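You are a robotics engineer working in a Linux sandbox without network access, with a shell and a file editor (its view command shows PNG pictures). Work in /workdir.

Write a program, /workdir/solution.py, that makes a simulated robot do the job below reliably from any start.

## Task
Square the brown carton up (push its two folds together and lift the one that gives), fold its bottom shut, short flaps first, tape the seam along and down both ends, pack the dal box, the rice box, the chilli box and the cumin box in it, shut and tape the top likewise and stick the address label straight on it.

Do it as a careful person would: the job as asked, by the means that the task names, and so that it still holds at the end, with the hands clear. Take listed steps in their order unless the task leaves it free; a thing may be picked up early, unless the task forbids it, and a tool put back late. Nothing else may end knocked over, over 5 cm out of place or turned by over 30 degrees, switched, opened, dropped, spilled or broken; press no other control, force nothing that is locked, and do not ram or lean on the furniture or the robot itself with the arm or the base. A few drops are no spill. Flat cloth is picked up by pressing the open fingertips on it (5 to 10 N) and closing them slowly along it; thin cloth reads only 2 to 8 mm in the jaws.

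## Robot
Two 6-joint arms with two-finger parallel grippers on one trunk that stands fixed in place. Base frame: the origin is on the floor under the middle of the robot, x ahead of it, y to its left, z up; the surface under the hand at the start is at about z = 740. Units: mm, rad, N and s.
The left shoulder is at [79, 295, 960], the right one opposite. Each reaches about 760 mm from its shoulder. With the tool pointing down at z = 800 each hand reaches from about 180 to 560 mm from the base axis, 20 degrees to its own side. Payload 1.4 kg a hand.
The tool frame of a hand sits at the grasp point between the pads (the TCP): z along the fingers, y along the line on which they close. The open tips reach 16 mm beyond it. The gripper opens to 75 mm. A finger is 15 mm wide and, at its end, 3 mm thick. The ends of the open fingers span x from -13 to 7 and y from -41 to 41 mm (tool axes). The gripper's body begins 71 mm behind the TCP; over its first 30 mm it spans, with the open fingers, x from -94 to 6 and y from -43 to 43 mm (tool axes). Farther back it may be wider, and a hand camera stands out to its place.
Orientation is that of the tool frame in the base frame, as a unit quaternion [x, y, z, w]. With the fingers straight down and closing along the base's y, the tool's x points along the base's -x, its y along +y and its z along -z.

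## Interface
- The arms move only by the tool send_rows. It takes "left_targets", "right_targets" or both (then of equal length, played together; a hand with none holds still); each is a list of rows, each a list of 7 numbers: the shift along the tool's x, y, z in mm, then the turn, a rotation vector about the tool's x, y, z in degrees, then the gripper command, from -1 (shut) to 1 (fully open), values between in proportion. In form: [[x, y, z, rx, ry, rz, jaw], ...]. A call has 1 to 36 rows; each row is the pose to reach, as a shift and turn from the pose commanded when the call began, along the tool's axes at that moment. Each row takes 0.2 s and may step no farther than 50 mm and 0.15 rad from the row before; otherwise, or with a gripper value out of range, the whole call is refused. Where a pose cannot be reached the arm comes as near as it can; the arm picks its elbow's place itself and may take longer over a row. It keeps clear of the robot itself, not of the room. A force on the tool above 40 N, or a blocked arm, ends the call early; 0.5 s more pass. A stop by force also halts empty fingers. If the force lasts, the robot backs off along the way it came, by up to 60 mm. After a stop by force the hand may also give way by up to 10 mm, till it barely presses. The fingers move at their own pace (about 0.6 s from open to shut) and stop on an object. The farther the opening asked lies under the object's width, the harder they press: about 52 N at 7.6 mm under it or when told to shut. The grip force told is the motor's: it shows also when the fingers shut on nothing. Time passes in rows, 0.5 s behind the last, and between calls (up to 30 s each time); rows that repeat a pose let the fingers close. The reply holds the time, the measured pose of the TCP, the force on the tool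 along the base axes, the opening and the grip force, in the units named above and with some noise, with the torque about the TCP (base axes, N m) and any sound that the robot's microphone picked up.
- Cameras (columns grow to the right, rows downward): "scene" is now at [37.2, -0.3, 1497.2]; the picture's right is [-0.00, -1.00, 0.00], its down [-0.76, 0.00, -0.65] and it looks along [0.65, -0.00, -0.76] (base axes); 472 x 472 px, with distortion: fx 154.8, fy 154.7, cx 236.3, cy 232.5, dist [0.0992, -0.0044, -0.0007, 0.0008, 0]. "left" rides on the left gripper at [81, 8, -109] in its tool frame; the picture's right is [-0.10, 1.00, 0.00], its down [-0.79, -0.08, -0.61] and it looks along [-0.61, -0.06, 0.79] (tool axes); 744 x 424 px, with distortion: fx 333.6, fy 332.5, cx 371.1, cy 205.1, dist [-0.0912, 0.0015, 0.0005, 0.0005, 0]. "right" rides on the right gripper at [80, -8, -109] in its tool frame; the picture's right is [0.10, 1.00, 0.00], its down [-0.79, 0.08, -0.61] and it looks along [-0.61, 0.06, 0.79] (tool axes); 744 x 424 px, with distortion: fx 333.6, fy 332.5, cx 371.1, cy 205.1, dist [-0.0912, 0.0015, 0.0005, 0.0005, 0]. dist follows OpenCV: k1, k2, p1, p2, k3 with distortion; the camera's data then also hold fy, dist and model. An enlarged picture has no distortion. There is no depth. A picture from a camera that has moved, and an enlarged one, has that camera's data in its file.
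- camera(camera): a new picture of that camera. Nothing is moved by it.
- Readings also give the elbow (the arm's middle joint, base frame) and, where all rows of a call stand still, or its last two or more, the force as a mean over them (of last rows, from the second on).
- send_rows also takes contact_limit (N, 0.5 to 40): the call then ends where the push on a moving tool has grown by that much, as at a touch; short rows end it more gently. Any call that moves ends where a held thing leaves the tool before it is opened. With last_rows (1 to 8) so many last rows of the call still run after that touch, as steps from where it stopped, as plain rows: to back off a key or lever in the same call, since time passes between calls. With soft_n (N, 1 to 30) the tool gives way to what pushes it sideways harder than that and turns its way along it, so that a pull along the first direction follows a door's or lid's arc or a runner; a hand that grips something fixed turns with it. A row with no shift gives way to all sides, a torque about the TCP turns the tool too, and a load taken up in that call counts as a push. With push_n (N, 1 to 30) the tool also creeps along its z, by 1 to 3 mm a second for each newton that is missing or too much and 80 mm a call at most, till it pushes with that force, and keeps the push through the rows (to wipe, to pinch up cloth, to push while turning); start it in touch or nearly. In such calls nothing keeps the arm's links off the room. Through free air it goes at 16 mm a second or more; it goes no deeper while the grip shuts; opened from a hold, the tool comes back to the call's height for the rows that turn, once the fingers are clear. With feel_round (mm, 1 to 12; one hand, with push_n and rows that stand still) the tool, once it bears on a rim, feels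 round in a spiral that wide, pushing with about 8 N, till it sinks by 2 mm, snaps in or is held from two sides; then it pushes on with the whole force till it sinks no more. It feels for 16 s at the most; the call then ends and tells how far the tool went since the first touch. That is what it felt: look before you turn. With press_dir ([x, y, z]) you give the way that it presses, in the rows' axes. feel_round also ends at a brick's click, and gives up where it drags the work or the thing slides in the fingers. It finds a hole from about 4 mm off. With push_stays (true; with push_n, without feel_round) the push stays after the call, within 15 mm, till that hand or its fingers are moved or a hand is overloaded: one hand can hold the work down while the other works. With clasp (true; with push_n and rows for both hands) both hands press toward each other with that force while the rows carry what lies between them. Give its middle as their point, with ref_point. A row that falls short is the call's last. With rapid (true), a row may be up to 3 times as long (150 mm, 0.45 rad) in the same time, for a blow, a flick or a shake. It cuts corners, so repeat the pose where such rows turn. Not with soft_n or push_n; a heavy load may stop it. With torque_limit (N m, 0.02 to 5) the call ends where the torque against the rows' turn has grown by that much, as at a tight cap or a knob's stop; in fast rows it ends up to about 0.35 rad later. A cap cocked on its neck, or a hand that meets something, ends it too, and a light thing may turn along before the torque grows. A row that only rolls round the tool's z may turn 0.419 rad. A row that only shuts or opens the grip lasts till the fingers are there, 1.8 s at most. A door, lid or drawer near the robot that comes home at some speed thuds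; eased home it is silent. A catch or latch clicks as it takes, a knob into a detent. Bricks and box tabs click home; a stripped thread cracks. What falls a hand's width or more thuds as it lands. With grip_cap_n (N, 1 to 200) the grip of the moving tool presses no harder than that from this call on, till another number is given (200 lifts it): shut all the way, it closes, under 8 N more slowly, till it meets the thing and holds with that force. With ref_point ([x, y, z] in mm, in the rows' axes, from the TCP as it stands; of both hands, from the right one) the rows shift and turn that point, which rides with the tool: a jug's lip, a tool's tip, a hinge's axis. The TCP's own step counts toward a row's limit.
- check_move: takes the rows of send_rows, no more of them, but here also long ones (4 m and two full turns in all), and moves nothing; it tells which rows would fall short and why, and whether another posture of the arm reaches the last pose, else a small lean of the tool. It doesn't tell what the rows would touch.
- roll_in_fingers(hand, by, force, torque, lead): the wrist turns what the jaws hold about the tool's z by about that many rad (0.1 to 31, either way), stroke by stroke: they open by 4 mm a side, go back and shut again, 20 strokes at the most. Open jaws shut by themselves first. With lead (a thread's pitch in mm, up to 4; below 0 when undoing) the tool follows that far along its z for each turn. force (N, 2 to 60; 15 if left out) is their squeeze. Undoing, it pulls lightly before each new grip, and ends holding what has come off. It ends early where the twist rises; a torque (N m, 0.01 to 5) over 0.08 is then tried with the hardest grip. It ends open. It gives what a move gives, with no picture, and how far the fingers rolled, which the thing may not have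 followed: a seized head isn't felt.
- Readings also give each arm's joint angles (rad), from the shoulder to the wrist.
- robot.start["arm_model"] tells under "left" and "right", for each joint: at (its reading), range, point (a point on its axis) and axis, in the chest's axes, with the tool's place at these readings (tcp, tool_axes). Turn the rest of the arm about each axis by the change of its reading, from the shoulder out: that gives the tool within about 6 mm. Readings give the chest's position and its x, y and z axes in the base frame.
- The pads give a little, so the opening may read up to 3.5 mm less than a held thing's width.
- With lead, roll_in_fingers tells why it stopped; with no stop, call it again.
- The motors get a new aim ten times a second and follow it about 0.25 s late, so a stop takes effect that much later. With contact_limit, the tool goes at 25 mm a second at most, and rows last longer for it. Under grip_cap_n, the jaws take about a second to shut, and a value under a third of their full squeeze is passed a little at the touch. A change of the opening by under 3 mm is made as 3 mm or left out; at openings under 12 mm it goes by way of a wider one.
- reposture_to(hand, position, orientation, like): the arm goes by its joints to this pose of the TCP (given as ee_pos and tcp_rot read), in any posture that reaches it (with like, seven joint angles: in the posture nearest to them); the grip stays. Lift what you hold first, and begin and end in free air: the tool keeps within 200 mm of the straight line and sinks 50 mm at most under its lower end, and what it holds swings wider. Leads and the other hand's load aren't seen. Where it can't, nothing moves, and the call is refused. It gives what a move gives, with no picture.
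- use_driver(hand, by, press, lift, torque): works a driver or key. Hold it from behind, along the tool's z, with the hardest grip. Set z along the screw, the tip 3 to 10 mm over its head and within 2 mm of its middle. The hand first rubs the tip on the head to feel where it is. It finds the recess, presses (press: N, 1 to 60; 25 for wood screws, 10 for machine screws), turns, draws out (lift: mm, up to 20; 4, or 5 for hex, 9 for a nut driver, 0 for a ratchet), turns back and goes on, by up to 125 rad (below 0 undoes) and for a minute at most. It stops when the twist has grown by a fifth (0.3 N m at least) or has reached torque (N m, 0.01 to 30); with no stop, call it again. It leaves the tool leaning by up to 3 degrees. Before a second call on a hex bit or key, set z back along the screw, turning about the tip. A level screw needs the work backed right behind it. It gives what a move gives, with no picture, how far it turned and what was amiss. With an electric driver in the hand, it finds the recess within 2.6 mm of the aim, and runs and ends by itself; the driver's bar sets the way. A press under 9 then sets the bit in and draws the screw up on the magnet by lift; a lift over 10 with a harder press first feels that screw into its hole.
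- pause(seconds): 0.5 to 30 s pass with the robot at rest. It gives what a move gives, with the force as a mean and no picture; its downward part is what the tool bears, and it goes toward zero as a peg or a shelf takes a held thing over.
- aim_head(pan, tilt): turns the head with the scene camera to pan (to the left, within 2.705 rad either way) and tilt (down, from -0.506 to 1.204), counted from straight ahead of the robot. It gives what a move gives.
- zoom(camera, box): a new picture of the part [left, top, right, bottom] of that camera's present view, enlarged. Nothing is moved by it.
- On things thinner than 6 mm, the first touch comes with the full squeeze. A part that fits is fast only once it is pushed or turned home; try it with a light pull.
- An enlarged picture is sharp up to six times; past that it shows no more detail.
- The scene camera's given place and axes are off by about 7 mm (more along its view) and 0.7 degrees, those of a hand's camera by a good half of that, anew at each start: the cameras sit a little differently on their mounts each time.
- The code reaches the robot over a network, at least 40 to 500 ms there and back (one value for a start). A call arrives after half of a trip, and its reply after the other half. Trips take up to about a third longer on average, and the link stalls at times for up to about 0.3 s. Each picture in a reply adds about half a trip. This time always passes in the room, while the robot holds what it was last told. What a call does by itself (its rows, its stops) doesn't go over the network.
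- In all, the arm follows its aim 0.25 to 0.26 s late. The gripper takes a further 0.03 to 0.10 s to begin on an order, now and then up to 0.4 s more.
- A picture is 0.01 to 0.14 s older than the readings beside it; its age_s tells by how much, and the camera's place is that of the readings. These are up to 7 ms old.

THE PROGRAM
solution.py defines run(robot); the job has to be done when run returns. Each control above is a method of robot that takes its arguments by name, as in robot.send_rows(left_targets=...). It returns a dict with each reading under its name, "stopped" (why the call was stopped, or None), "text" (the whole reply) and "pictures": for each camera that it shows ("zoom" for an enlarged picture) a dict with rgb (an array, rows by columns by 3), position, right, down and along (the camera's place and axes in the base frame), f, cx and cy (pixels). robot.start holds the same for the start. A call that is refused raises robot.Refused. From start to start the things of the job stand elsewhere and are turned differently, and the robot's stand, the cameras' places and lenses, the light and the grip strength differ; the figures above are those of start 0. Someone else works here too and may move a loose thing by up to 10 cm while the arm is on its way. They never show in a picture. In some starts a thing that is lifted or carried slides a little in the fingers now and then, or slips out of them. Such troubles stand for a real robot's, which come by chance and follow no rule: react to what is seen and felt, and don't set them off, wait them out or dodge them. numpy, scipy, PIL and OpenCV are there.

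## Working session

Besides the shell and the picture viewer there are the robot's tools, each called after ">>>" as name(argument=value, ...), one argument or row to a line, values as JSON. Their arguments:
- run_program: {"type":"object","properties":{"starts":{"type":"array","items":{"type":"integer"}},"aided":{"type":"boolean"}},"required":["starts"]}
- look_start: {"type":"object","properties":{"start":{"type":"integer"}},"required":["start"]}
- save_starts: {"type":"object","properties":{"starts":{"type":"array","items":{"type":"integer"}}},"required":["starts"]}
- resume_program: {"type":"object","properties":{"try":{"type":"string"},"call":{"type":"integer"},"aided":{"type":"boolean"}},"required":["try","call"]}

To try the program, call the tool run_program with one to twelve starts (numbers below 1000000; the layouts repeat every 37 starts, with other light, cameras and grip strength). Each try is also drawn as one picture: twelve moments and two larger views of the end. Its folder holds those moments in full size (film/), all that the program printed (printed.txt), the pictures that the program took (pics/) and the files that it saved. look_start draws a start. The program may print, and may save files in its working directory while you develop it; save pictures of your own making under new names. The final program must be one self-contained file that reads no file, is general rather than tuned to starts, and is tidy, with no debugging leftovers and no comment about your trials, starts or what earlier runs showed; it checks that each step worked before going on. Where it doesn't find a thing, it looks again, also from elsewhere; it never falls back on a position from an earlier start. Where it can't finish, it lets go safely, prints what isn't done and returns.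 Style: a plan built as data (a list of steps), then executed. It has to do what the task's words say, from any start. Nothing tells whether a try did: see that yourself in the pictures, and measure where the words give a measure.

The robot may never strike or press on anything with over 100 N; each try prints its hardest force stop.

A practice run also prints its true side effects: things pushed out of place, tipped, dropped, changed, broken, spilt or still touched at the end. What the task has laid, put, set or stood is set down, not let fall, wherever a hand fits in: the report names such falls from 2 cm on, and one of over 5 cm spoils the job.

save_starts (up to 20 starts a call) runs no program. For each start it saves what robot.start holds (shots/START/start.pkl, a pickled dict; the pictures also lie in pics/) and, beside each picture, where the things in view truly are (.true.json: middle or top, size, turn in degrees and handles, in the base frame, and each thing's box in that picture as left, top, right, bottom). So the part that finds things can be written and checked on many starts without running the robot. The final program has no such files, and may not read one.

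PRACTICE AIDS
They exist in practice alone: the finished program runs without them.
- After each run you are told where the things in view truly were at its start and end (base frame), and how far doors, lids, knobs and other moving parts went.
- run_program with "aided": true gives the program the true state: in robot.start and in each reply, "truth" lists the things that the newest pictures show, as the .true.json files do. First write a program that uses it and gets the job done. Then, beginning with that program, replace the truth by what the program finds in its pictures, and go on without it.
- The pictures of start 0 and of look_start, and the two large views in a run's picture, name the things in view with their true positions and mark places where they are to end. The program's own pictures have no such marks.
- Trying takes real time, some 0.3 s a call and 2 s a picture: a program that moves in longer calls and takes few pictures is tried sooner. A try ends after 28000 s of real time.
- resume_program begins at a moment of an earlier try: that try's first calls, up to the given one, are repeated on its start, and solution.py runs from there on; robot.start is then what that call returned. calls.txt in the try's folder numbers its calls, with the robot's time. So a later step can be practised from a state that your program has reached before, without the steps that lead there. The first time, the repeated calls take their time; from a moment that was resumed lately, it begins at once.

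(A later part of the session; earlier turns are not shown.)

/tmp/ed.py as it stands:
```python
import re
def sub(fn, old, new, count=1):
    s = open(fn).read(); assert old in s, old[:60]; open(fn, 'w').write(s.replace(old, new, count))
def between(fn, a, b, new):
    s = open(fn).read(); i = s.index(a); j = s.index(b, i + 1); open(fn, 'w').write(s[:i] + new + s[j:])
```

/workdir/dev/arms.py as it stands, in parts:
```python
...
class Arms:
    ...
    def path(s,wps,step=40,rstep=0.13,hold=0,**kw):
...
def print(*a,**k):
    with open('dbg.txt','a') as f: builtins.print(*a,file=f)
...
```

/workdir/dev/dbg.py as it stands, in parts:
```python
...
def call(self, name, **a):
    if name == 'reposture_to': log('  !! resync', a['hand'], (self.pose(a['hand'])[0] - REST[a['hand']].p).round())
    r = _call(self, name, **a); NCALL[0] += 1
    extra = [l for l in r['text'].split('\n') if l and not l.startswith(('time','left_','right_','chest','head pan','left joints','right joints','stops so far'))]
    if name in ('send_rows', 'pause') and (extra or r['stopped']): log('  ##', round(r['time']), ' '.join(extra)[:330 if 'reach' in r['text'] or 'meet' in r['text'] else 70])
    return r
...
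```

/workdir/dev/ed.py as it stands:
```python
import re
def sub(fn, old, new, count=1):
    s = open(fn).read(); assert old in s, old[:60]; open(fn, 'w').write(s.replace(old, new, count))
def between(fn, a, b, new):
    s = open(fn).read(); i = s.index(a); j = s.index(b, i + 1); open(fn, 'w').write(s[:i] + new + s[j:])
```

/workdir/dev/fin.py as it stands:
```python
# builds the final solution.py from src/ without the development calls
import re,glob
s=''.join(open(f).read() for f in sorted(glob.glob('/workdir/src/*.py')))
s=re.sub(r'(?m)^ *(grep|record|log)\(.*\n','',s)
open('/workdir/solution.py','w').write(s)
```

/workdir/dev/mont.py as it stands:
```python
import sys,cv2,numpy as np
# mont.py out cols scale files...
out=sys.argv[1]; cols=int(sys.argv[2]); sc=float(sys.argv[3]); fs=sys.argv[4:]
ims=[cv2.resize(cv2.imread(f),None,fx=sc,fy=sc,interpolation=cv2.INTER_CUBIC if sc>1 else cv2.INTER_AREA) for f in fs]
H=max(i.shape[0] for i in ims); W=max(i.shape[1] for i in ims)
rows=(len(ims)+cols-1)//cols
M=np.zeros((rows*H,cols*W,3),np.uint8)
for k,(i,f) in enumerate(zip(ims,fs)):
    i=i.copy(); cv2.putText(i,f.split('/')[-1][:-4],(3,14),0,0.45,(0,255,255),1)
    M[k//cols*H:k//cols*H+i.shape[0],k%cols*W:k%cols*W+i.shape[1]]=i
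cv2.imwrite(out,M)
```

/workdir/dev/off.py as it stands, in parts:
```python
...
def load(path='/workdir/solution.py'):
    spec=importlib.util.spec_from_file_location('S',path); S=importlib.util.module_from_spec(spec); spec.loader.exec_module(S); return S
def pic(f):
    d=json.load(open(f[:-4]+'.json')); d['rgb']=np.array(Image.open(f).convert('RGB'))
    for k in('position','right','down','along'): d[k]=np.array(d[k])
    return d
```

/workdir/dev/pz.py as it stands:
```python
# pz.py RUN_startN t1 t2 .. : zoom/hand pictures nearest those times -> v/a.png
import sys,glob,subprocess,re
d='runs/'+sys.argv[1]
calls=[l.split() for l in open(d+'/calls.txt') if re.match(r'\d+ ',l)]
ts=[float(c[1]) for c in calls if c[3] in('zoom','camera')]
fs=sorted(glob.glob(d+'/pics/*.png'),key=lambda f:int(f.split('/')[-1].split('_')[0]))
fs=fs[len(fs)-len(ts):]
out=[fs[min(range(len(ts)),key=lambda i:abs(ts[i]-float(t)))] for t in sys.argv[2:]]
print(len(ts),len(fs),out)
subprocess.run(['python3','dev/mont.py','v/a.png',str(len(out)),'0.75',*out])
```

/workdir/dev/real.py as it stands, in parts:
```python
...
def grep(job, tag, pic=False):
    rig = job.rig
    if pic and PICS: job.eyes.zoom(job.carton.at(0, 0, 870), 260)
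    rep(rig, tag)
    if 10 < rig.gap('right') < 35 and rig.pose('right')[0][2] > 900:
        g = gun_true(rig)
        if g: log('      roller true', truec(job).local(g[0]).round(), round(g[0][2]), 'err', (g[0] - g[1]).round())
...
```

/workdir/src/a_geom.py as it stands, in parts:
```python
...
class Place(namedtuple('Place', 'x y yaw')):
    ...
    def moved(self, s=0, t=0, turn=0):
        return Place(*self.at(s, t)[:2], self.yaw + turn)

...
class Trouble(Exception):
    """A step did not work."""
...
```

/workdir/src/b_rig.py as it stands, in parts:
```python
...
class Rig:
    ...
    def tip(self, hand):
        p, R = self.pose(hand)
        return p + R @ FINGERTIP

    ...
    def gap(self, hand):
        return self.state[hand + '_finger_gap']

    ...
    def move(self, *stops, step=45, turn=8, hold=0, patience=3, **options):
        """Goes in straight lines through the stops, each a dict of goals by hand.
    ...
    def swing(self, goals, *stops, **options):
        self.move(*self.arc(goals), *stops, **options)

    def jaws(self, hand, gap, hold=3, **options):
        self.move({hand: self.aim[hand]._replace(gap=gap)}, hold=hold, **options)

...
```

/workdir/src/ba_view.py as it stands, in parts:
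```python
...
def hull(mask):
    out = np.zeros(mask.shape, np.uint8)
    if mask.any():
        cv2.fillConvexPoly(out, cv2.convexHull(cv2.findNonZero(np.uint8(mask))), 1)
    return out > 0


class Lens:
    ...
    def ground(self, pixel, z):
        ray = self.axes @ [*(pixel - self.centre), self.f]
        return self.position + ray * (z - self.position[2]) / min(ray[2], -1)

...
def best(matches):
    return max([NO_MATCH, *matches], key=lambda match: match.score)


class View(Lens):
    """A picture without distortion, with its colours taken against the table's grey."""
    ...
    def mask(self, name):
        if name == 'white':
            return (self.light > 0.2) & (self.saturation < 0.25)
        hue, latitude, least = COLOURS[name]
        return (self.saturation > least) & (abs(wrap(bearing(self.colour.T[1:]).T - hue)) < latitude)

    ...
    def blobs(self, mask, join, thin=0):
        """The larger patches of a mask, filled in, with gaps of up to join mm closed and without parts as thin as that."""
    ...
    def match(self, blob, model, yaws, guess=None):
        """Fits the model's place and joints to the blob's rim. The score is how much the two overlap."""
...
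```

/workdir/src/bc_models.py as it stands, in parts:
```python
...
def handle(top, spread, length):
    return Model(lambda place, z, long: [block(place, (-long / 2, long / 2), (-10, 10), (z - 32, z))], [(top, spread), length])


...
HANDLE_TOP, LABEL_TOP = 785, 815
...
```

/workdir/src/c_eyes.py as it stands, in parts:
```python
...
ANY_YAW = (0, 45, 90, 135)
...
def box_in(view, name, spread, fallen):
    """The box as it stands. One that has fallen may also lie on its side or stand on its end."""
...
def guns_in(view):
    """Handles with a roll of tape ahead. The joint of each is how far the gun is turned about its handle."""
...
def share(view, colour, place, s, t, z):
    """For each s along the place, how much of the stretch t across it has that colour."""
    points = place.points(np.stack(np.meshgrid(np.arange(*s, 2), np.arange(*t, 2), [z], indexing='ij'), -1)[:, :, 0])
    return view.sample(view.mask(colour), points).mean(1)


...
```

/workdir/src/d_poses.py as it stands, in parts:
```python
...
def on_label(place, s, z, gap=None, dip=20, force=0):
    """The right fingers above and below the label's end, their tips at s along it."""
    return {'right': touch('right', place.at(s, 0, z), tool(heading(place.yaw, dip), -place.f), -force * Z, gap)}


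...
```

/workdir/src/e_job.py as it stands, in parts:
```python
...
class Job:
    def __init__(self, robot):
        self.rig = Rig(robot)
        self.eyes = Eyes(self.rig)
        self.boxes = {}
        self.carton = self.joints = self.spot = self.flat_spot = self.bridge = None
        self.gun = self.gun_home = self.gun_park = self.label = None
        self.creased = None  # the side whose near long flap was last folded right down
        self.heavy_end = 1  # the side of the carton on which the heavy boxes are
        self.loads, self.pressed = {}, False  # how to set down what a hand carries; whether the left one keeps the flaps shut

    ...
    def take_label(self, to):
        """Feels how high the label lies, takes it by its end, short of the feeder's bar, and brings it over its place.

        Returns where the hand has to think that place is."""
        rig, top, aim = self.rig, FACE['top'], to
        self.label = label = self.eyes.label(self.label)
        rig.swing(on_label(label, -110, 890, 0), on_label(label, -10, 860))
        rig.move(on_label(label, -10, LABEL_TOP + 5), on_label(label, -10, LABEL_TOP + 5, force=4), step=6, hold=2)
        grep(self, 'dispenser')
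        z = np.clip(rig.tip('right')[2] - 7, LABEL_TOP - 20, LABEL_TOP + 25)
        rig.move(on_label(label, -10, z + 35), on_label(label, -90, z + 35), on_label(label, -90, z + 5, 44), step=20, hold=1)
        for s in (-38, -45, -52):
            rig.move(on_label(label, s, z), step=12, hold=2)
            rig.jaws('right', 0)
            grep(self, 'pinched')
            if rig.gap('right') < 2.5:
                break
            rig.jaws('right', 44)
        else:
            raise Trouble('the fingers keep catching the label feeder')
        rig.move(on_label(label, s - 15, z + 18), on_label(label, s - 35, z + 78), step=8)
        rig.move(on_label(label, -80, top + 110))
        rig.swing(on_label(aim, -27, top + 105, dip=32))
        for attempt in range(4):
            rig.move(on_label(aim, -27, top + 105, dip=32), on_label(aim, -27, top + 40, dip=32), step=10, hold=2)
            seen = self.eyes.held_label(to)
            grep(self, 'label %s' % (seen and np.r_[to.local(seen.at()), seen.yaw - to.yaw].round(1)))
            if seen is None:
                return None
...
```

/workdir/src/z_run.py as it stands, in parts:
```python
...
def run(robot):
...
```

View /workdir/v/a.png

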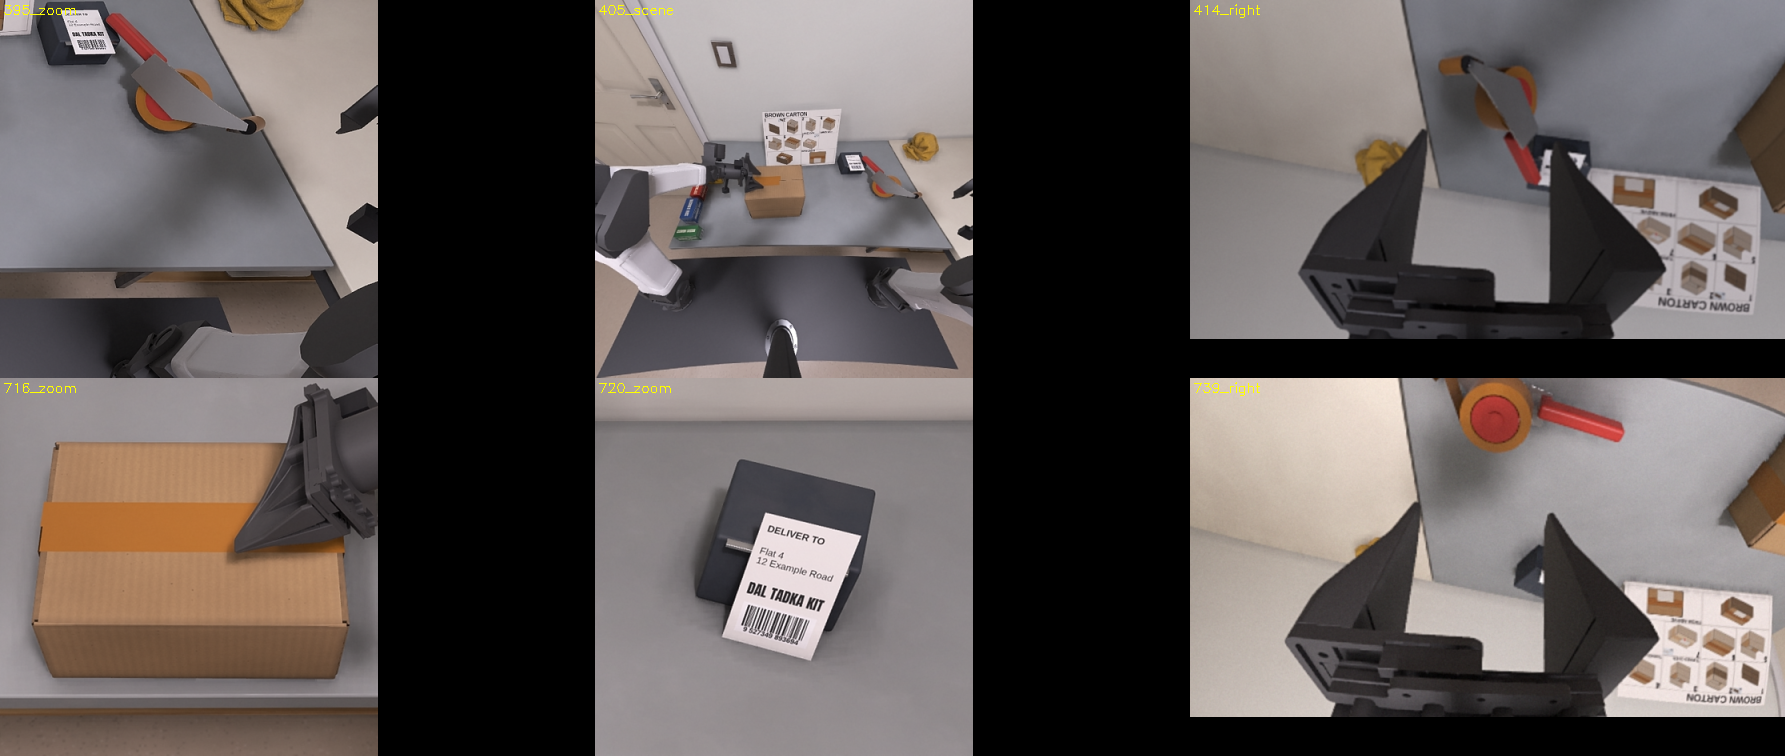

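```bash
cd /workdir && Q=runs/131_start148/pics; python3 dev/mont.py v/a.png 4 0.8 $Q/693_zoom.png $Q/694_zoom.png $Q/705_zoom.png $Q/720_zoom.png; sed -n 628,645p runs/131_start148/calls.txt | tr '\n' ';' | sed 's/ s / /g; s/send_rows/r/g'; grep -h "dispenser\|pinched" runs/12[47]_start*/dbg.txt | cut -c1-90 | head -44
```

```text
dispenser t=1552 r tip[ 647 -370  820] e[19 -4 41] F[-1  0  4] g0 i:([437,28,748],-90,None
pinched t=1559 r tip[ 619 -369  825] e[ 0 -1 12] F[-4  0  3] g0 i:([437,28,748],-90,None)
dispenser t=2077 r tip[ 622 -236  819] e[19  3 42] F[-2  0  5] g0 i:([439,15,748],-93,None
pinched t=2084 r tip[ 600 -227  826] e[ 4  2 13] F[-1  0  1] g0 i:([439,15,748],-93,None)
dispenser t=1705 r tip[ 752 -394  836] e[23 -6 65] F[-6  1  7] g0 i:([434,25,748],-88,None
pinched t=1712 r tip[ 719 -392  836] e[-1 -2  7] F[-3  0  1] g6 i:([434,25,748],-88,None)
pinched t=1716 r tip[ 715 -391  843] e[ 3  0 13] F[-2  0  2] g0 i:([434,25,748],-88,None)
dispenser t=2585 r tip[ 580 -255  806] e[11  0 23] F[0 1 3] g0 i:([396,40,748],-89,None)
pinched t=2591 r tip[ 562 -259  811] e[ 3 -1 12] F[-3 -1  1] g0 i:([396,40,748],-89,None)
dispenser t=1487 r tip[ 620 -307  810] e[17  0 33] F[ 0 -1  3] g0 i:([410,52,748],-85,None
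pinched t=1493 r tip[ 600 -301  815] e[ 4  1 11] F[-2  1  2] g0 i:([410,52,748],-85,None)
dispenser t=1640 r tip[ 746 -371  813] e[16 -3 44] F[1 0 4] g0 i:([440,31,748],-90,None)
pinched t=1647 r tip[ 725 -371  818] e[ 3 -2 11] F[-3 -1  2] g0 i:([440,31,748],-90,None)
dispenser t=3020 r tip[ 656 -416  804] e[13 -2 30] F[0 0 4] g0 i:([440,-24,748],-99,None)
pinched t=3027 r tip[ 641 -409  809] e[ 5  1 12] F[0 0 1] g0 i:([440,-24,748],-99,None)
dispenser t=1654 r tip[ 625 -345  819] e[16 -2 39] F[0 0 5] g0 i:([442,26,748],-90,None)
pinched t=1661 r tip[ 599 -344  824] e[ 1  1 12] F[-1 -1  2] g0 i:([442,26,748],-90,None)
dispenser t=1769 r tip[ 756 -422  822] e[13 -6 44] F[1 0 4] g0 i:([432,27,748],-90,None)
pinched t=1776 r tip[ 730 -430  827] e[ 1 -3 12] F[-2 -1  2] g0 i:([432,27,748],-90,None)
dispenser t=1513 r tip[ 573 -345  823] e[17 -4 38] F[-2  0  4] g0 i:([441,-25,748],-97,Non
pinched t=1520 r tip[ 548 -346  829] e[ 3 -3 12] F[-1 -2  2] g0 i:([441,-25,748],-97,None)
dispenser t=1505 r tip[ 700 -429  820] e[17 -5 46] F[0 1 4] g0 i:([437,28,748],-92,None)
pinched t=1511 r tip[ 675 -426  825] e[ 1  0 11] F[-4  0  1] g0 i:([437,28,748],-92,None)
dispenser t=1629 r tip[ 645 -370  820] e[17 -3 41] F[0 0 4] g0 i:([437,28,748],-90,None)
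pinched t=1636 r tip[ 619 -369  825] e[ 0  0 11] F[-4  0  2] g0 i:([437,28,748],-90,None)
dispenser t=1481 r tip[ 635 -375  818] e[15 -3 35] F[0 0 5] g0 i:([438,65,748],-87,None)
pinched t=1487 r tip[ 610 -378  824] e[ 1 -1 12] F[-1  0  1] g0 i:([438,65,748],-87,None)
dispenser t=2235 r tip[ 622 -235  819] e[19  4 42] F[-2  0  5] g0 i:([442,16,748],-93,None
pinched t=2242 r tip[ 600 -226  825] e[ 4  3 12] F[-1  1  2] g0 i:([442,16,748],-93,None)
dispenser t=1580 r tip[ 579 -256  806] e[10 -1 23] F[-1  0  1] g0 i:([393,40,748],-85,None
pinched t=1586 r tip[ 561 -260  811] e[ 2 -1 12] F[-3 -1  3] g0 i:([393,40,748],-85,None)
dispenser t=1623 r tip[ 655 -418  804] e[12 -4 30] F[-1 -1  3] g0 i:([441,-25,748],-99,Non
pinched t=1630 r tip[ 639 -411  809] e[ 3 -1 12] F[-1  1  3] g0 i:([441,-25,748],-99,None)
dispenser t=1463 r tip[ 570 -247  810] e[13  2 29] F[-1 -1  2] g0 i:([419,17,748],-92,None
pinched t=1470 r tip[ 548 -245  814] e[ 0  2 11] F[-2  2  1] g0 i:([419,17,748],-92,None)
dispenser t=1949 r tip[ 634 -370  819] e[15 -2 35] F[-2  0  5] g0 i:([438,68,748],-84,None
pinched t=1957 r tip[ 612 -375  823] e[ 4  0 11] F[-2  1  2] g0 i:([438,68,748],-84,None)
dispenser t=1520 r tip[ 635 -372  818] e[14 -3 36] F[-1  0  5] g0 i:([431,65,748],-87,None
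pinched t=1527 r tip[ 610 -375  824] e[ 1  0 11] F[-3 -1  3] g0 i:([431,65,748],-87,None)
dispenser t=1643 r tip[ 635 -374  819] e[16 -2 36] F[ 1 -1  2] g0 i:([433,40,748],-90,None
pinched t=1651 r tip[ 610 -377  824] e[ 2  0 11] F[-2  0  2] g0 i:([433,40,748],-90,None)
```

View /workdir/v/a.png

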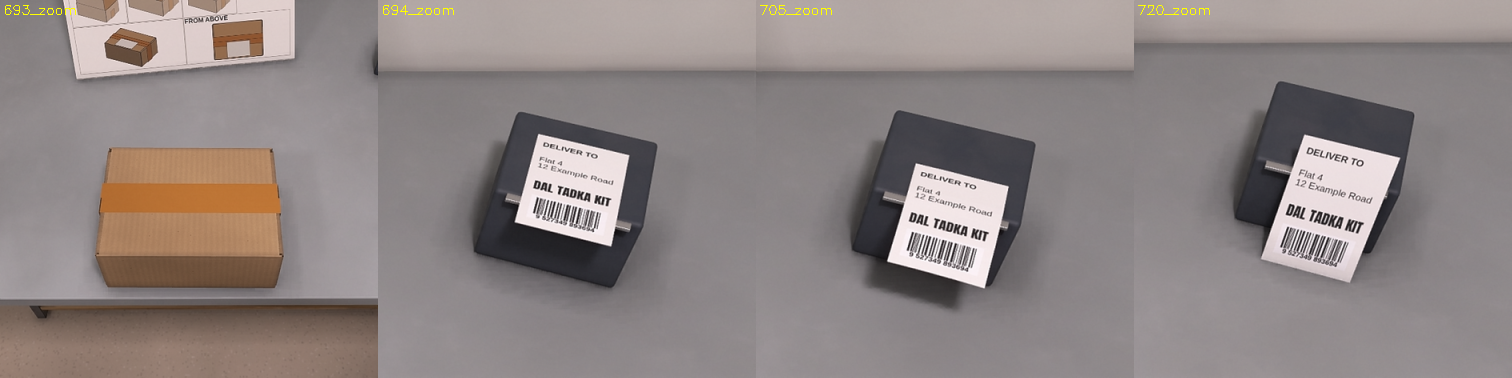

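```bash
cd /workdir && cat dev/off.py; sed -n '/def match/,/^    def [a-z]*(.*):$/p' src/ba_view.py | head -40; sed -n 75,91p src/c_eyes.py; cat > /tmp/g.py <<'EOF'
import sys; sys.path.insert(0,'dev')
exec(open('dev/off.py').read())
M=load()
globals().update(M if isinstance(M,dict) else vars(M))
v=View(pic('runs/131_start155/pics/395_zoom.png'))
for blob in v.blobs(v.mask('red'),4):
    m = best(v.match(blob, handle(HANDLE_TOP, 1, length), ANY_YAW) for length in ((115, 15), (65, 10)))
    print('handle', m, blob.sum())
    for end in (m.place.moved(turn=turn).moved(-m.joints[1] / 2) for turn in (0, 180) if m.score > 0.45):
        print('  orange', np.round(end), share(v, 'orange', end, (140, 260), (-80, 80), 780).mean())
print(list(guns_in(v)))
EOF
python3 /tmp/g.py
```

```text
# offline helpers on the final build
import json,sys,importlib.util,numpy as np,cv2
from PIL import Image
def load(path='/workdir/solution.py'):
    spec=importlib.util.spec_from_file_location('S',path); S=importlib.util.module_from_spec(spec); spec.loader.exec_module(S); return S
def pic(f):
    d=json.load(open(f[:-4]+'.json')); d['rgb']=np.array(Image.open(f).convert('RGB'))
    for k in('position','right','down','along'): d[k]=np.array(d[k])
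    return d
    def match(self, blob, model, yaws, guess=None):
        """Fits the model's place and joints to the blob's rim. The score is how much the two overlap."""
        outline, (usual, spread) = self.outline(blob), np.reshape(model.joints, (-1, 2)).T
        parts = lambda x: model.parts(Place(*x[:3]), *x[3:])
        miss = lambda x, tolerance: np.r_[robust(self.outside(outline, parts(x)) + 0.5, tolerance), (x[3:] - usual) / spread]
        middle = parts([0, 0, 0, *usual])[0].mean(0)
        seen = self.ground(np.argwhere(blob).mean(0)[::-1], middle[2])
        starts = [[*Place(*seen[:2], yaw).moved(-middle[0], middle[1]), *usual] for yaw in yaws]
        if len(outline) < 20 or not 0.3 < blob.sum() / (1 + self.draw(parts(starts[0])).sum()) < 3:
            return NO_MATCH
        reach, starts = np.sqrt(blob.sum()) / 25, starts + ([[*guess, *usual]] if guess else [])
        x = min((least_squares(miss, x, args=(reach,), max_nfev=25) for x in starts), key=lambda fit: fit.cost).x
        for tolerance in (max(1.5, reach / 3), 1.5):
            x = least_squares(miss, x, args=(tolerance,), max_nfev=25).x
        drawn, plain = (self.draw(parts(x)[first:], model.hiding) for first in (0, model.faint))
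        score = np.mean([(drawn & blob).sum() / (wanted & ~self.dark | blob).sum() for wanted in (drawn, plain)])
        return Match(score, Place(*x[:3]), x[3:], model, outline)


def robust(miss, tolerance):
    """Residuals of which those far over the tolerance count for little."""
    return np.sign(miss) * np.sqrt(np.log1p((miss / tolerance) ** 2))
    def __init__(self, rig):
        self.rig = rig
        self.fix, self.grey, self.wide, self.edges, self.fixed = np.zeros(6), None, None, None, None
        self.gun_face, self.gun_edge, self.gun_rise = 1, 0, 0
        self.fallen = set()

    def view(self, hand):
        return View(self.rig.call('camera', camera=hand)['pictures'][hand])

    def turn_head(self, pan=0, tilt=0.95):
        self.rig.call('aim_head', pan=pan, tilt=tilt)
        self.wide = self.rig.call('camera', camera='scene')['pictures']['scene']

    def zoom(self, point, half):
        """An enlarged view of the scene camera, that many mm to each side of the point."""
        lens = Lens(self.wide, self.fix)
        ray = (lens.project(point) - lens.centre) / lens.f
handle Match(score=np.float64(0.7745257452574525), place=Place(x=np.float64(708.1178352508769), y=np.float64(-513.2749199674446), yaw=np.float64(30.75626833334066)), joints=array([784.83307884, 115.36273991]), model=Model(parts=<function handle.<locals>.<lambda> at 0x7ff5b325e8e0>, joints=[(785, 1), (65, 10)], faint=0, hiding=0), outline=array([[139.,  17.],
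       [140.,  17.],
       [141.,  17.],
       [142.,  17.],
       [143.,  17.],
       [144.,  17.],
       [145.,  17.],
       [146.,  17.],
       [147.,  17.],
       [148.,  17.],
       [149.,  17.],
       [138.,  18.],
       [150.,  18.],
       [136.,  19.],
       [137.,  19.],
       [151.,  19.],
       [135.,  20.],
       [152.,  20.],
       [134.,  21.],
       [153.,  21.],
       [133.,  22.],
       [154.,  22.],
       [133.,  23.],
       [155.,  23.],
       [132.,  24.],
       [156.,  24.],
       [157.,  24.],
       [132.,  25.],
       [158.,  25.],
       [132.,  26.],
       [159.,  26.],
       [133.,  27.],
       [160.,  27.],
       [133.,  28.],
       [161.,  28.],
       [134.,  29.],
       [162.,  29.],
       [135.,  30.],
       [163.,  30.],
       [136.,  31.],
       [164.,  31.],
       [136.,  32.],
       [165.,  32.],
       [137.,  33.],
       [166.,  33.],
       [167.,  34.],
       [168.,  35.],
       [169.,  36.],
       [170.,  37.],
       [171.,  38.],
       [172.,  39.],
       [173.,  40.],
       [174.,  41.],
       [175.,  42.],
       [176.,  43.],
       [177.,  44.],
       [178.,  45.],
       [179.,  46.],
       [153.,  47.],
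       [180.,  47.],
       [154.,  48.],
       [181.,  48.],
       [155.,  49.],
       [182.,  49.],
       [156.,  50.],
       [183.,  50.],
       [157.,  51.],
       [184.,  51.],
       [158.,  52.],
       [185.,  52.],
       [159.,  53.],
       [186.,  53.],
       [160.,  54.],
       [187.,  54.],
       [161.,  55.],
       [188.,  55.],
       [162.,  56.],
       [189.,  56.],
       [163.,  57.],
       [190.,  57.],
       [164.,  58.],
       [191.,  58.],
       [165.,  59.],
       [192.,  59.],
       [166.,  60.],
       [193.,  60.],
       [167.,  61.],
       [194.,  61.],
       [168.,  62.],
       [195.,  62.],
       [169.,  63.],
       [196.,  63.],
       [170.,  64.],
       [197.,  64.],
       [198.,  64.],
       [171.,  65.],
       [199.,  65.],
       [172.,  66.],
       [193.,  66.],
       [199.,  66.],
       [173.,  67.],
       [192.,  67.],
       [194.,  67.],
       [195.,  67.],
       [200.,  67.],
       [174.,  68.],
       [190.,  68.],
       [191.,  68.],
       [196.,  68.],
       [201.,  68.],
       [175.,  69.],
       [189.,  69.],
       [197.,  69.],
       [202.,  69.],
       [176.,  70.],
       [188.,  70.],
       [198.,  70.],
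       [199.,  70.],
       [203.,  70.],
       [177.,  71.],
       [187.,  71.],
       [200.,  71.],
       [204.,  71.],
       [178.,  72.],
       [186.,  72.],
       [201.,  72.],
       [205.,  72.],
       [206.,  72.],
       [179.,  73.],
       [185.,  73.],
       [202.,  73.],
       [207.,  73.],
       [180.,  74.],
       [183.,  74.],
       [184.,  74.],
       [203.,  74.],
       [207.,  74.],
       [181.,  75.],
       [182.,  75.],
       [204.,  75.],
       [205.,  75.],
       [207.,  75.],
       [206.,  76.]])) 1502
  orange [ 659. -543.   31.] 0.0
  orange [ 758. -484.  211.] 0.036664225
handle Match(score=np.float64(0.41244019138755983), place=Place(x=np.float64(532.1129976703827), y=np.float64(-513.9331689838649), yaw=np.float64(16.376765812322418)), joints=array([784.98935561,  47.74879129]), model=Model(parts=<function handle.<locals>.<lambda> at 0x7ff5b359a520>, joints=[(785, 1), (65, 10)], faint=0, hiding=0), outline=array([[184., 117.],
       [185., 117.],
       [183., 118.],
       [186., 118.],
       [183., 119.],
       [187., 119.],
       [183., 120.],
       [188., 120.],
       [183., 121.],
       [189., 121.],
       [183., 122.],
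       [190., 122.],
       [183., 123.],
       [190., 123.],
       [182., 124.],
       [191., 124.],
       [182., 125.],
       [192., 125.],
       [182., 126.],
       [193., 126.],
       [183., 127.],
       [194., 127.],
       [183., 128.],
       [195., 128.],
       [183., 129.],
       [196., 129.],
       [183., 130.],
       [197., 130.],
       [183., 131.],
       [198., 131.],
       [184., 132.],
       [199., 132.],
       [184., 133.],
       [200., 133.],
       [184., 134.],
       [201., 134.],
       [185., 135.],
       [202., 135.],
       [186., 136.],
       [203., 136.],
       [186., 137.],
       [204., 137.],
       [187., 138.],
       [204., 138.],
       [188., 139.],
       [205., 139.],
       [188., 140.],
       [206., 140.],
       [189., 141.],
       [190., 141.],
       [207., 141.],
       [191., 142.],
       [208., 142.],
       [192., 143.],
       [209., 143.],
       [193., 144.],
       [210., 144.],
       [194., 145.],
       [211., 145.],
       [195., 146.],
       [196., 146.],
       [212., 146.],
       [197., 147.],
       [198., 147.],
       [199., 147.],
       [213., 147.],
       [200., 148.],
       [201., 148.],
       [202., 148.],
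       [214., 148.],
       [203., 149.],
       [204., 149.],
       [205., 149.],
       [206., 149.],
       [207., 149.],
       [208., 149.],
       [212., 149.],
       [213., 149.],
       [209., 150.],
       [210., 150.],
       [211., 150.]])) 459
[]
```

```bash
cd /workdir && cat > dev/last.py <<'EOF'
# last.py RUN : the last look at the carton of each start -> v/a.png
import sys,glob,json,subprocess,numpy as np,shutil,os
out=[]
os.makedirs('v/l',exist_ok=True)
for d in sorted(glob.glob('runs/%s_start*'%sys.argv[1])):
    if 'labelled' not in open(d+'/printed.txt').read(): continue
    for f in sorted(glob.glob(d+'/pics/*_zoom.png'),key=lambda f:-int(f.split('/')[-1].split('_')[0])):
        j=json.load(open(f[:-4]+'.json')); from PIL import Image; w,h=Image.open(f).size
        ray=np.array(j['along'])+np.array(j['right'])*(w/2-j['cx'])/j['f']+np.array(j['down'])*(h/2-j['cy'])/j['f']
        if abs(ray[1]/np.linalg.norm(ray))<0.15:
            g='v/l/%s.png'%d.split('start')[1]; shutil.copy(f,g); out.append(g); break
subprocess.run(['python3','dev/mont.py','v/a.png','5','0.62',*out])
EOF
python3 dev/last.py 131
```

```text
(no output)
```

View /workdir/v/a.png

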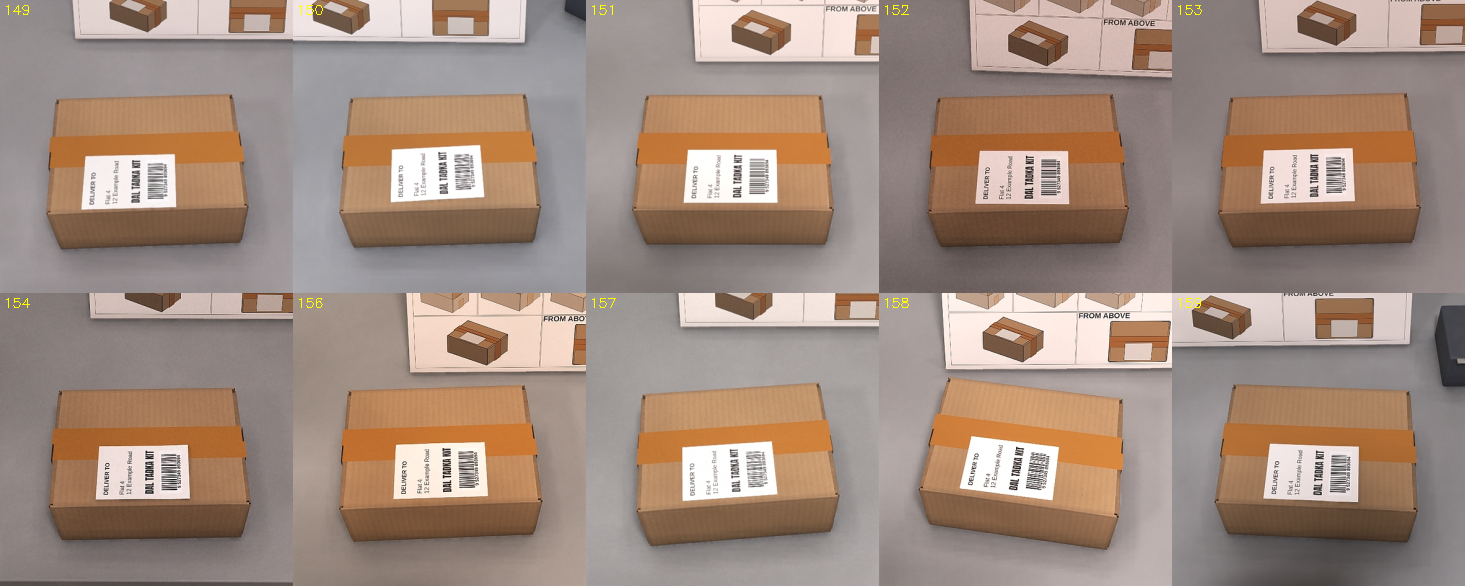

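```bash
cd /workdir && cat > /tmp/e4.py <<'EOF'
exec(open('dev/ed.py').read())
f='src/e_job.py'
between(f, """        rig.swing(on_label(label, -110, 890, 0), on_label(label, -10, 860))
""", """        rig.move(on_label(label, s - 15, z + 18)""", """        rig.swing(on_label(label, -110, 890, 0))
        if not self.label_height:
            rig.move(on_label(label, -10, 860), on_label(label, -10, LABEL_TOP + 5), on_label(label, -10, LABEL_TOP + 5, force=4), step=7, hold=2)
            grep(self, 'dispenser')
            self.label_height = z = np.clip(rig.tip('right')[2] - 7, LABEL_TOP - 20, LABEL_TOP + 25)
            rig.move(on_label(label, -10, z + 35), on_label(label, -90, z + 35), step=20)
        z = self.label_height
        rig.move(on_label(label, -90, z + 5, 44), step=20, hold=1)
        for s in (-38, -45, -52, -59):
            rig.move(on_label(label, s, z), step=12, hold=2)
            rig.jaws('right', 0, hold=7, grip_cap_n=14)
            grep(self, 'pinched')
            if rig.gap('right') < 2.5:
                break
            rig.jaws('right', 44)
        else:
            raise Trouble('the fingers keep catching the label feeder')
        rig.jaws('right', 0, grip_cap_n=200)
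""")
sub(f, "self.gun_park = self.label = None", "self.gun_park = self.label = self.label_height = None")
EOF
sed -n '/^def between/,/^$/p' dev/ed.py; python3 /tmp/e4.py; sed -n '/def take_label/,/def stick_label/p' src/e_job.py | head -32; python3 - <<'EOF'
import re
for s in (148,149):
    L=[l.split() for l in open('/workdir/runs/131_start%d/calls.txt'%s) if re.match(r'\d+ ',l)]
    print(s,[ (l[0],l[1]) for l in L if l[3]=='camera'][3:60])
EOF
```

```text
def between(fn, a, b, new):
    s = open(fn).read(); i = s.index(a); j = s.index(b, i + 1); open(fn, 'w').write(s[:i] + new + s[j:])
    def take_label(self, to):
        """Feels how high the label lies, takes it by its end, short of the feeder's bar, and brings it over its place.

        Returns where the hand has to think that place is."""
        rig, top, aim = self.rig, FACE['top'], to
        self.label = label = self.eyes.label(self.label)
        rig.swing(on_label(label, -110, 890, 0))
        if not self.label_height:
            rig.move(on_label(label, -10, 860), on_label(label, -10, LABEL_TOP + 5), on_label(label, -10, LABEL_TOP + 5, force=4), step=7, hold=2)
            grep(self, 'dispenser')
            self.label_height = z = np.clip(rig.tip('right')[2] - 7, LABEL_TOP - 20, LABEL_TOP + 25)
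            rig.move(on_label(label, -10, z + 35), on_label(label, -90, z + 35), step=20)
        z = self.label_height
        rig.move(on_label(label, -90, z + 5, 44), step=20, hold=1)
        for s in (-38, -45, -52, -59):
            rig.move(on_label(label, s, z), step=12, hold=2)
            rig.jaws('right', 0, hold=7, grip_cap_n=14)
            grep(self, 'pinched')
            if rig.gap('right') < 2.5:
                break
            rig.jaws('right', 44)
        else:
            raise Trouble('the fingers keep catching the label feeder')
        rig.jaws('right', 0, grip_cap_n=200)
        rig.move(on_label(label, s - 15, z + 18), on_label(label, s - 35, z + 78), step=8)
        rig.move(on_label(label, -80, top + 110))
        rig.swing(on_label(aim, -27, top + 105, dip=32))
        for attempt in range(4):
            rig.move(on_label(aim, -27, top + 105, dip=32), on_label(aim, -27, top + 40, dip=32), step=10, hold=2)
            seen = self.eyes.held_label(to)
            grep(self, 'label %s' % (seen and np.r_[to.local(seen.at()), seen.yaw - to.yaw].round(1)))
            if seen is None:
148 [('16', '14.1'), ('19', '16.4'), ('51', '44.2'), ('63', '75.2'), ('75', '114.2'), ('87', '149.6'), ('119', '240.0'), ('121', '242.2'), ('170', '414.2'), ('172', '416.4'), ('221', '523.5'), ('257', '624.8'), ('259', '627.1'), ('308', '734.1'), ('337', '801.5'), ('342', '809.7'), ('347', '818.4'), ('352', '826.8'), ('357', '835.3'), ('364', '845.1'), ('383', '889.9'), ('411', '951.3'), ('429', '991.8'), ('483', '1192.6'), ('485', '1194.7'), ('533', '1301.0'), ('574', '1413.0'), ('576', '1415.1'), ('625', '1521.2'), ('664', '1605.1'), ('669', '1607.5'), ('671', '1609.8'), ('676', '1612.1'), ('678', '1615.1'), ('680', '1618.3'), ('682', '1621.0'), ('690', '1633.1'), ('695',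 '1635.5'), ('697', '1637.7'), ('702', '1640.1'), ('704', '1643.1'), ('706', '1646.4'), ('708', '1649.0')]
149 [('16', '12.2'), ('19', '14.2'), ('51', '35.8'), ('63', '69.5'), ('75', '103.0'), ('107', '198.1'), ('109', '200.1'), ('190', '482.9'), ('192', '484.8'), ('245', '589.8'), ('281', '689.0'), ('283', '691.0'), ('338', '802.1'), ('377', '892.7'), ('406', '961.6'), ('424', '1008.9'), ('438', '1034.0'), ('456', '1072.8'), ('612', '1643.1'), ('614', '1645.1'), ('659', '1739.0'), ('700', '1846.3'), ('702', '1848.3'), ('747', '1942.5'), ('785', '2035.6'), ('787', '2037.5')]
```

```bash
cd /workdir && cat > /tmp/e5.py <<'EOF'
exec(open('dev/ed.py').read())
f='src/e_job.py'
sub(f, """            rig.move(on_label(label, -10, 860), on_label(label, -10, LABEL_TOP + 5), on_label(label, -10, LABEL_TOP + 5, force=4), step=7, hold=2)
""", """            rig.move(on_label(label, -10, 860))
            rig.move(on_label(label, -10, LABEL_TOP + 5), on_label(label, -10, LABEL_TOP + 5, force=4), step=6, hold=2)
""")
sub(f, """            rig.jaws('right', 0, hold=7, grip_cap_n=14)
""", """            with suppress(Trouble):
                rig.jaws('right', 0, hold=7, grip_cap_n=14)
""")
EOF
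python3 /tmp/e5.py; sed -n 1,22p src/a_geom.py; python3 dev/pz.py 131_start148 797 801.5 809.7 845.1 >/dev/null; cp v/a.png v/b.png; grep -n "" runs/131_start149/calls.txt | sed -n '456,560p' | awk '{printf "%s:%s%s ", $1,int($2),substr($4,1,1)}' | sed 's/[0-9]*:\([0-9]*:\)/\1/g' | cut -c1-1300
```

```text
"""Squares up a flat carton, tapes its bottom, packs four boxes, tapes the top and labels it."""
import re
from collections import namedtuple
from itertools import groupby, product

import cv2
import numpy as np
from scipy import ndimage
from scipy.optimize import least_squares
from scipy.spatial.transform import Rotation

# ---------------------------------------------------------------- geometry (mm, N; angles in degrees)

X, Y, Z = np.eye(3)
TABLE = 740.0
SIDE = {'left': 1, 'right': -1}
HANDS = tuple(SIDE)


def unit(v):
    return np.asarray(v, float) / np.linalg.norm(v)

456:1072c 457:1075s 458:1076s 459:1080s 460:1081s 461:1087s 462:1087z 463:1091s 464:1093s 465:1096s 466:1098s 467:1099s 468:1102s 469:1108s 470:1108z 471:1120s 472:1122s 473:1126s 474:1138p 475:1141s 476:1147s 477:1150s 478:1153s 479:1161s 480:1164s 481:1164z 482:1169s 483:1171s 484:1173s 485:1173z 486:1179s 487:1179z 488:1196p 489:1203s 490:1205s 491:1205z 492:1213s 493:1216s 494:1220s 495:1221s 496:1223s 497:1224s 498:1230s 499:1231r 500:1232s 501:1234s 502:1235s 503:1240s 504:1241r 505:1241z 506:1250s 507:1251s 508:1254s 509:1255s 510:1256s 511:1258s 512:1260s 513:1261s 514:1267s 515:1267z 516:1276s 517:1278s 518:1283s 519:1286s 520:1291s 521:1291z 522:1300s 523:1303s 524:1306s 525:1319p 526:1322s 527:1328s 528:1330s 529:1333s 530:1341s 531:1344s 532:1344z 533:1349s 534:1351s 535:1353s 536:1353z 537:1359s 538:1359z 539:1376p 540:1384s 541:1386s 542:1386z 543:1394s 544:1396s 545:1403s 546:1407s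 547:1407z 548:1411s 549:1413s 550:1414s 551:1420s 552:1421s 553:1423s 554:1424s 555:1427s 556:1427z 557:1437s 558:1438s 559:1441s 560:1443s 
```

View /workdir/v/b.png

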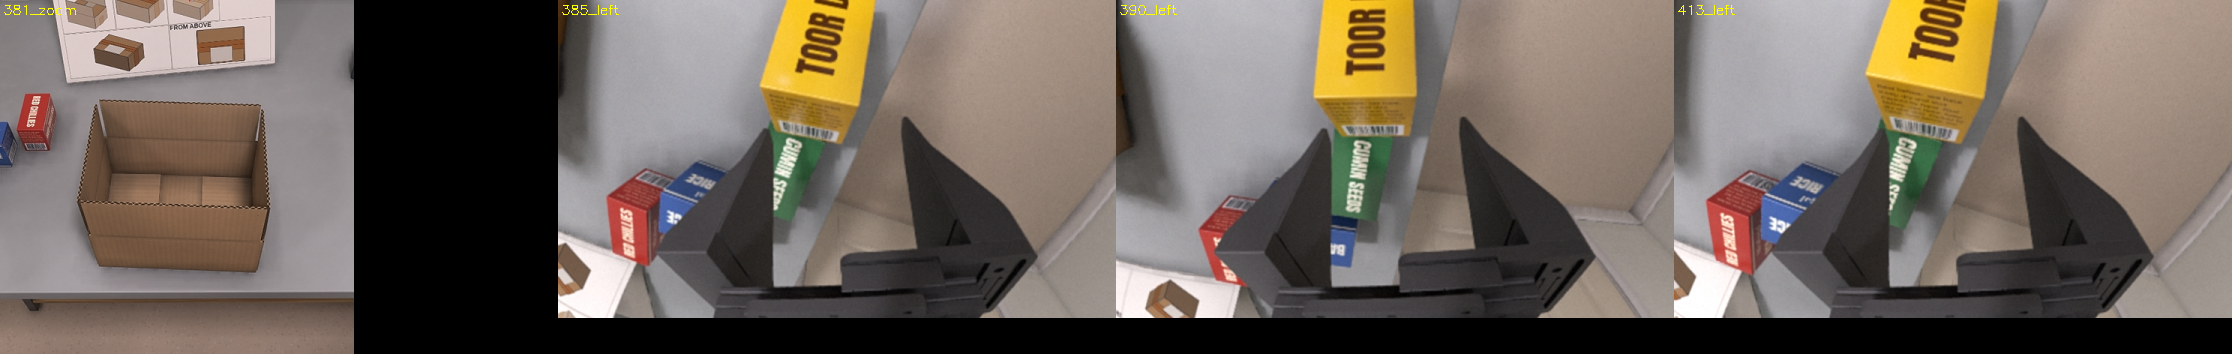

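```bash
cd /workdir && sed -i 's/^from collections import namedtuple$/from collections import namedtuple\nfrom contextlib import suppress/' src/a_geom.py && python3 dev/fin.py && cat > /tmp/g.py <<'EOF'
import sys; sys.path.insert(0,'dev')
exec(open('dev/off.py').read())
globals().update(vars(load()))
P='runs/131_start148/pics/'
for f,fallen in (('383_zoom',0),('385_left',0),('388_zoom',1),('390_left',1),('411_zoom',1),('413_left',1)):
    try: v=View(pic(P+f+'.png'))
    except Exception as e: print(f,'no'); continue
    print(f,[(round(m.score,2),np.round(m.place).tolist(),m.joints[1:]) for m in box_in(v,'dal',4 if 'left' in f else 1,fallen) if m.score>0.4])
v=View(pic('runs/131_start155/pics/395_zoom.png'))
for blob in v.blobs(v.mask('orange')|v.mask('red'),16): print(blob.sum(), (blob&v.mask('orange')).sum(), v.ground(np.argwhere(hull(blob&v.mask('orange'))).mean(0)[::-1],795).round())
for blob in v.blobs(v.mask('orange'),16): print(blob.sum(), v.ground(np.argwhere(hull(blob)).mean(0)[::-1],795).round())
EOF
python3 /tmp/g.py; sed -n '/def blobs/,/^$/p' src/ba_view.py; grep -n "'orange'\|'yellow'" src/ba_view.py
```

```text
383_zoom [(np.float64(0.83), [410.0, 428.0, 26.0], (100, 50, 66))]
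385_left [(np.float64(0.81), [410.0, 416.0, -3.0], (100, 50, 66))]
388_zoom [(np.float64(0.85), [402.0, 424.0, 26.0], (100, 50, 66)), (np.float64(0.89), [413.0, 427.0, 26.0], (100, 66, 50)), (np.float64(0.79), [395.0, 408.0, 26.0], (66, 50, 100))]
390_left [(np.float64(0.8), [409.0, 415.0, 175.0], (100, 50, 66)), (np.float64(0.85), [418.0, 417.0, -5.0], (100, 66, 50)), (np.float64(0.85), [412.0, 422.0, 175.0], (66, 50, 100))]
411_zoom [(np.float64(0.84), [413.0, 424.0, 20.0], (100, 50, 66)), (np.float64(0.87), [412.0, 432.0, 20.0], (100, 66, 50)), (np.float64(0.78), [395.0, 418.0, 9.0], (66, 50, 100))]
413_left [(np.float64(0.79), [409.0, 416.0, 8.0], (100, 50, 66)), (np.float64(0.88), [418.0, 419.0, 8.0], (100, 66, 50)), (np.float64(0.82), [409.0, 426.0, -4.0], (66, 50, 100))]
2771 1924 [ 750. -784.  795.]
1523 1001 [ 498. -488.  795.]
1506 0 [nan nan nan]
239 236 [ 568. -581.  795.]
2771 [ 750. -784.  795.]
1003 [ 498. -488.  795.]
239 [ 568. -581.  795.]
    def blobs(self, mask, join, thin=0):
        """The larger patches of a mask, filled in, with gaps of up to join mm closed and without parts as thin as that."""
        def disc(mm):
            return cv2.getStructuringElement(cv2.MORPH_ELLIPSE, (1 + 2 * max(1, round(mm * self.f / 2.4 / (self.position[2] - TABLE))),) * 2)

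7:COLOURS = {'brown': (3, 11, 0.38), 'orange': (6, 8, 0.85), 'yellow': (26, 13, 0.55),  # hue, its latitude, least saturation/tmp/g.py:10: RuntimeWarning: Mean of empty slice.
  for blob in v.blobs(v.mask('orange')|v.mask('red'),16): print(blob.sum(), (blob&v.mask('orange')).sum(), v.ground(np.argwhere(hull(blob&v.mask('orange'))).mean(0)[::-1],795).round())
numpy/_core/_methods.py:136: RuntimeWarning: invalid value encountered in divide
  ret = um.true_divide(
```

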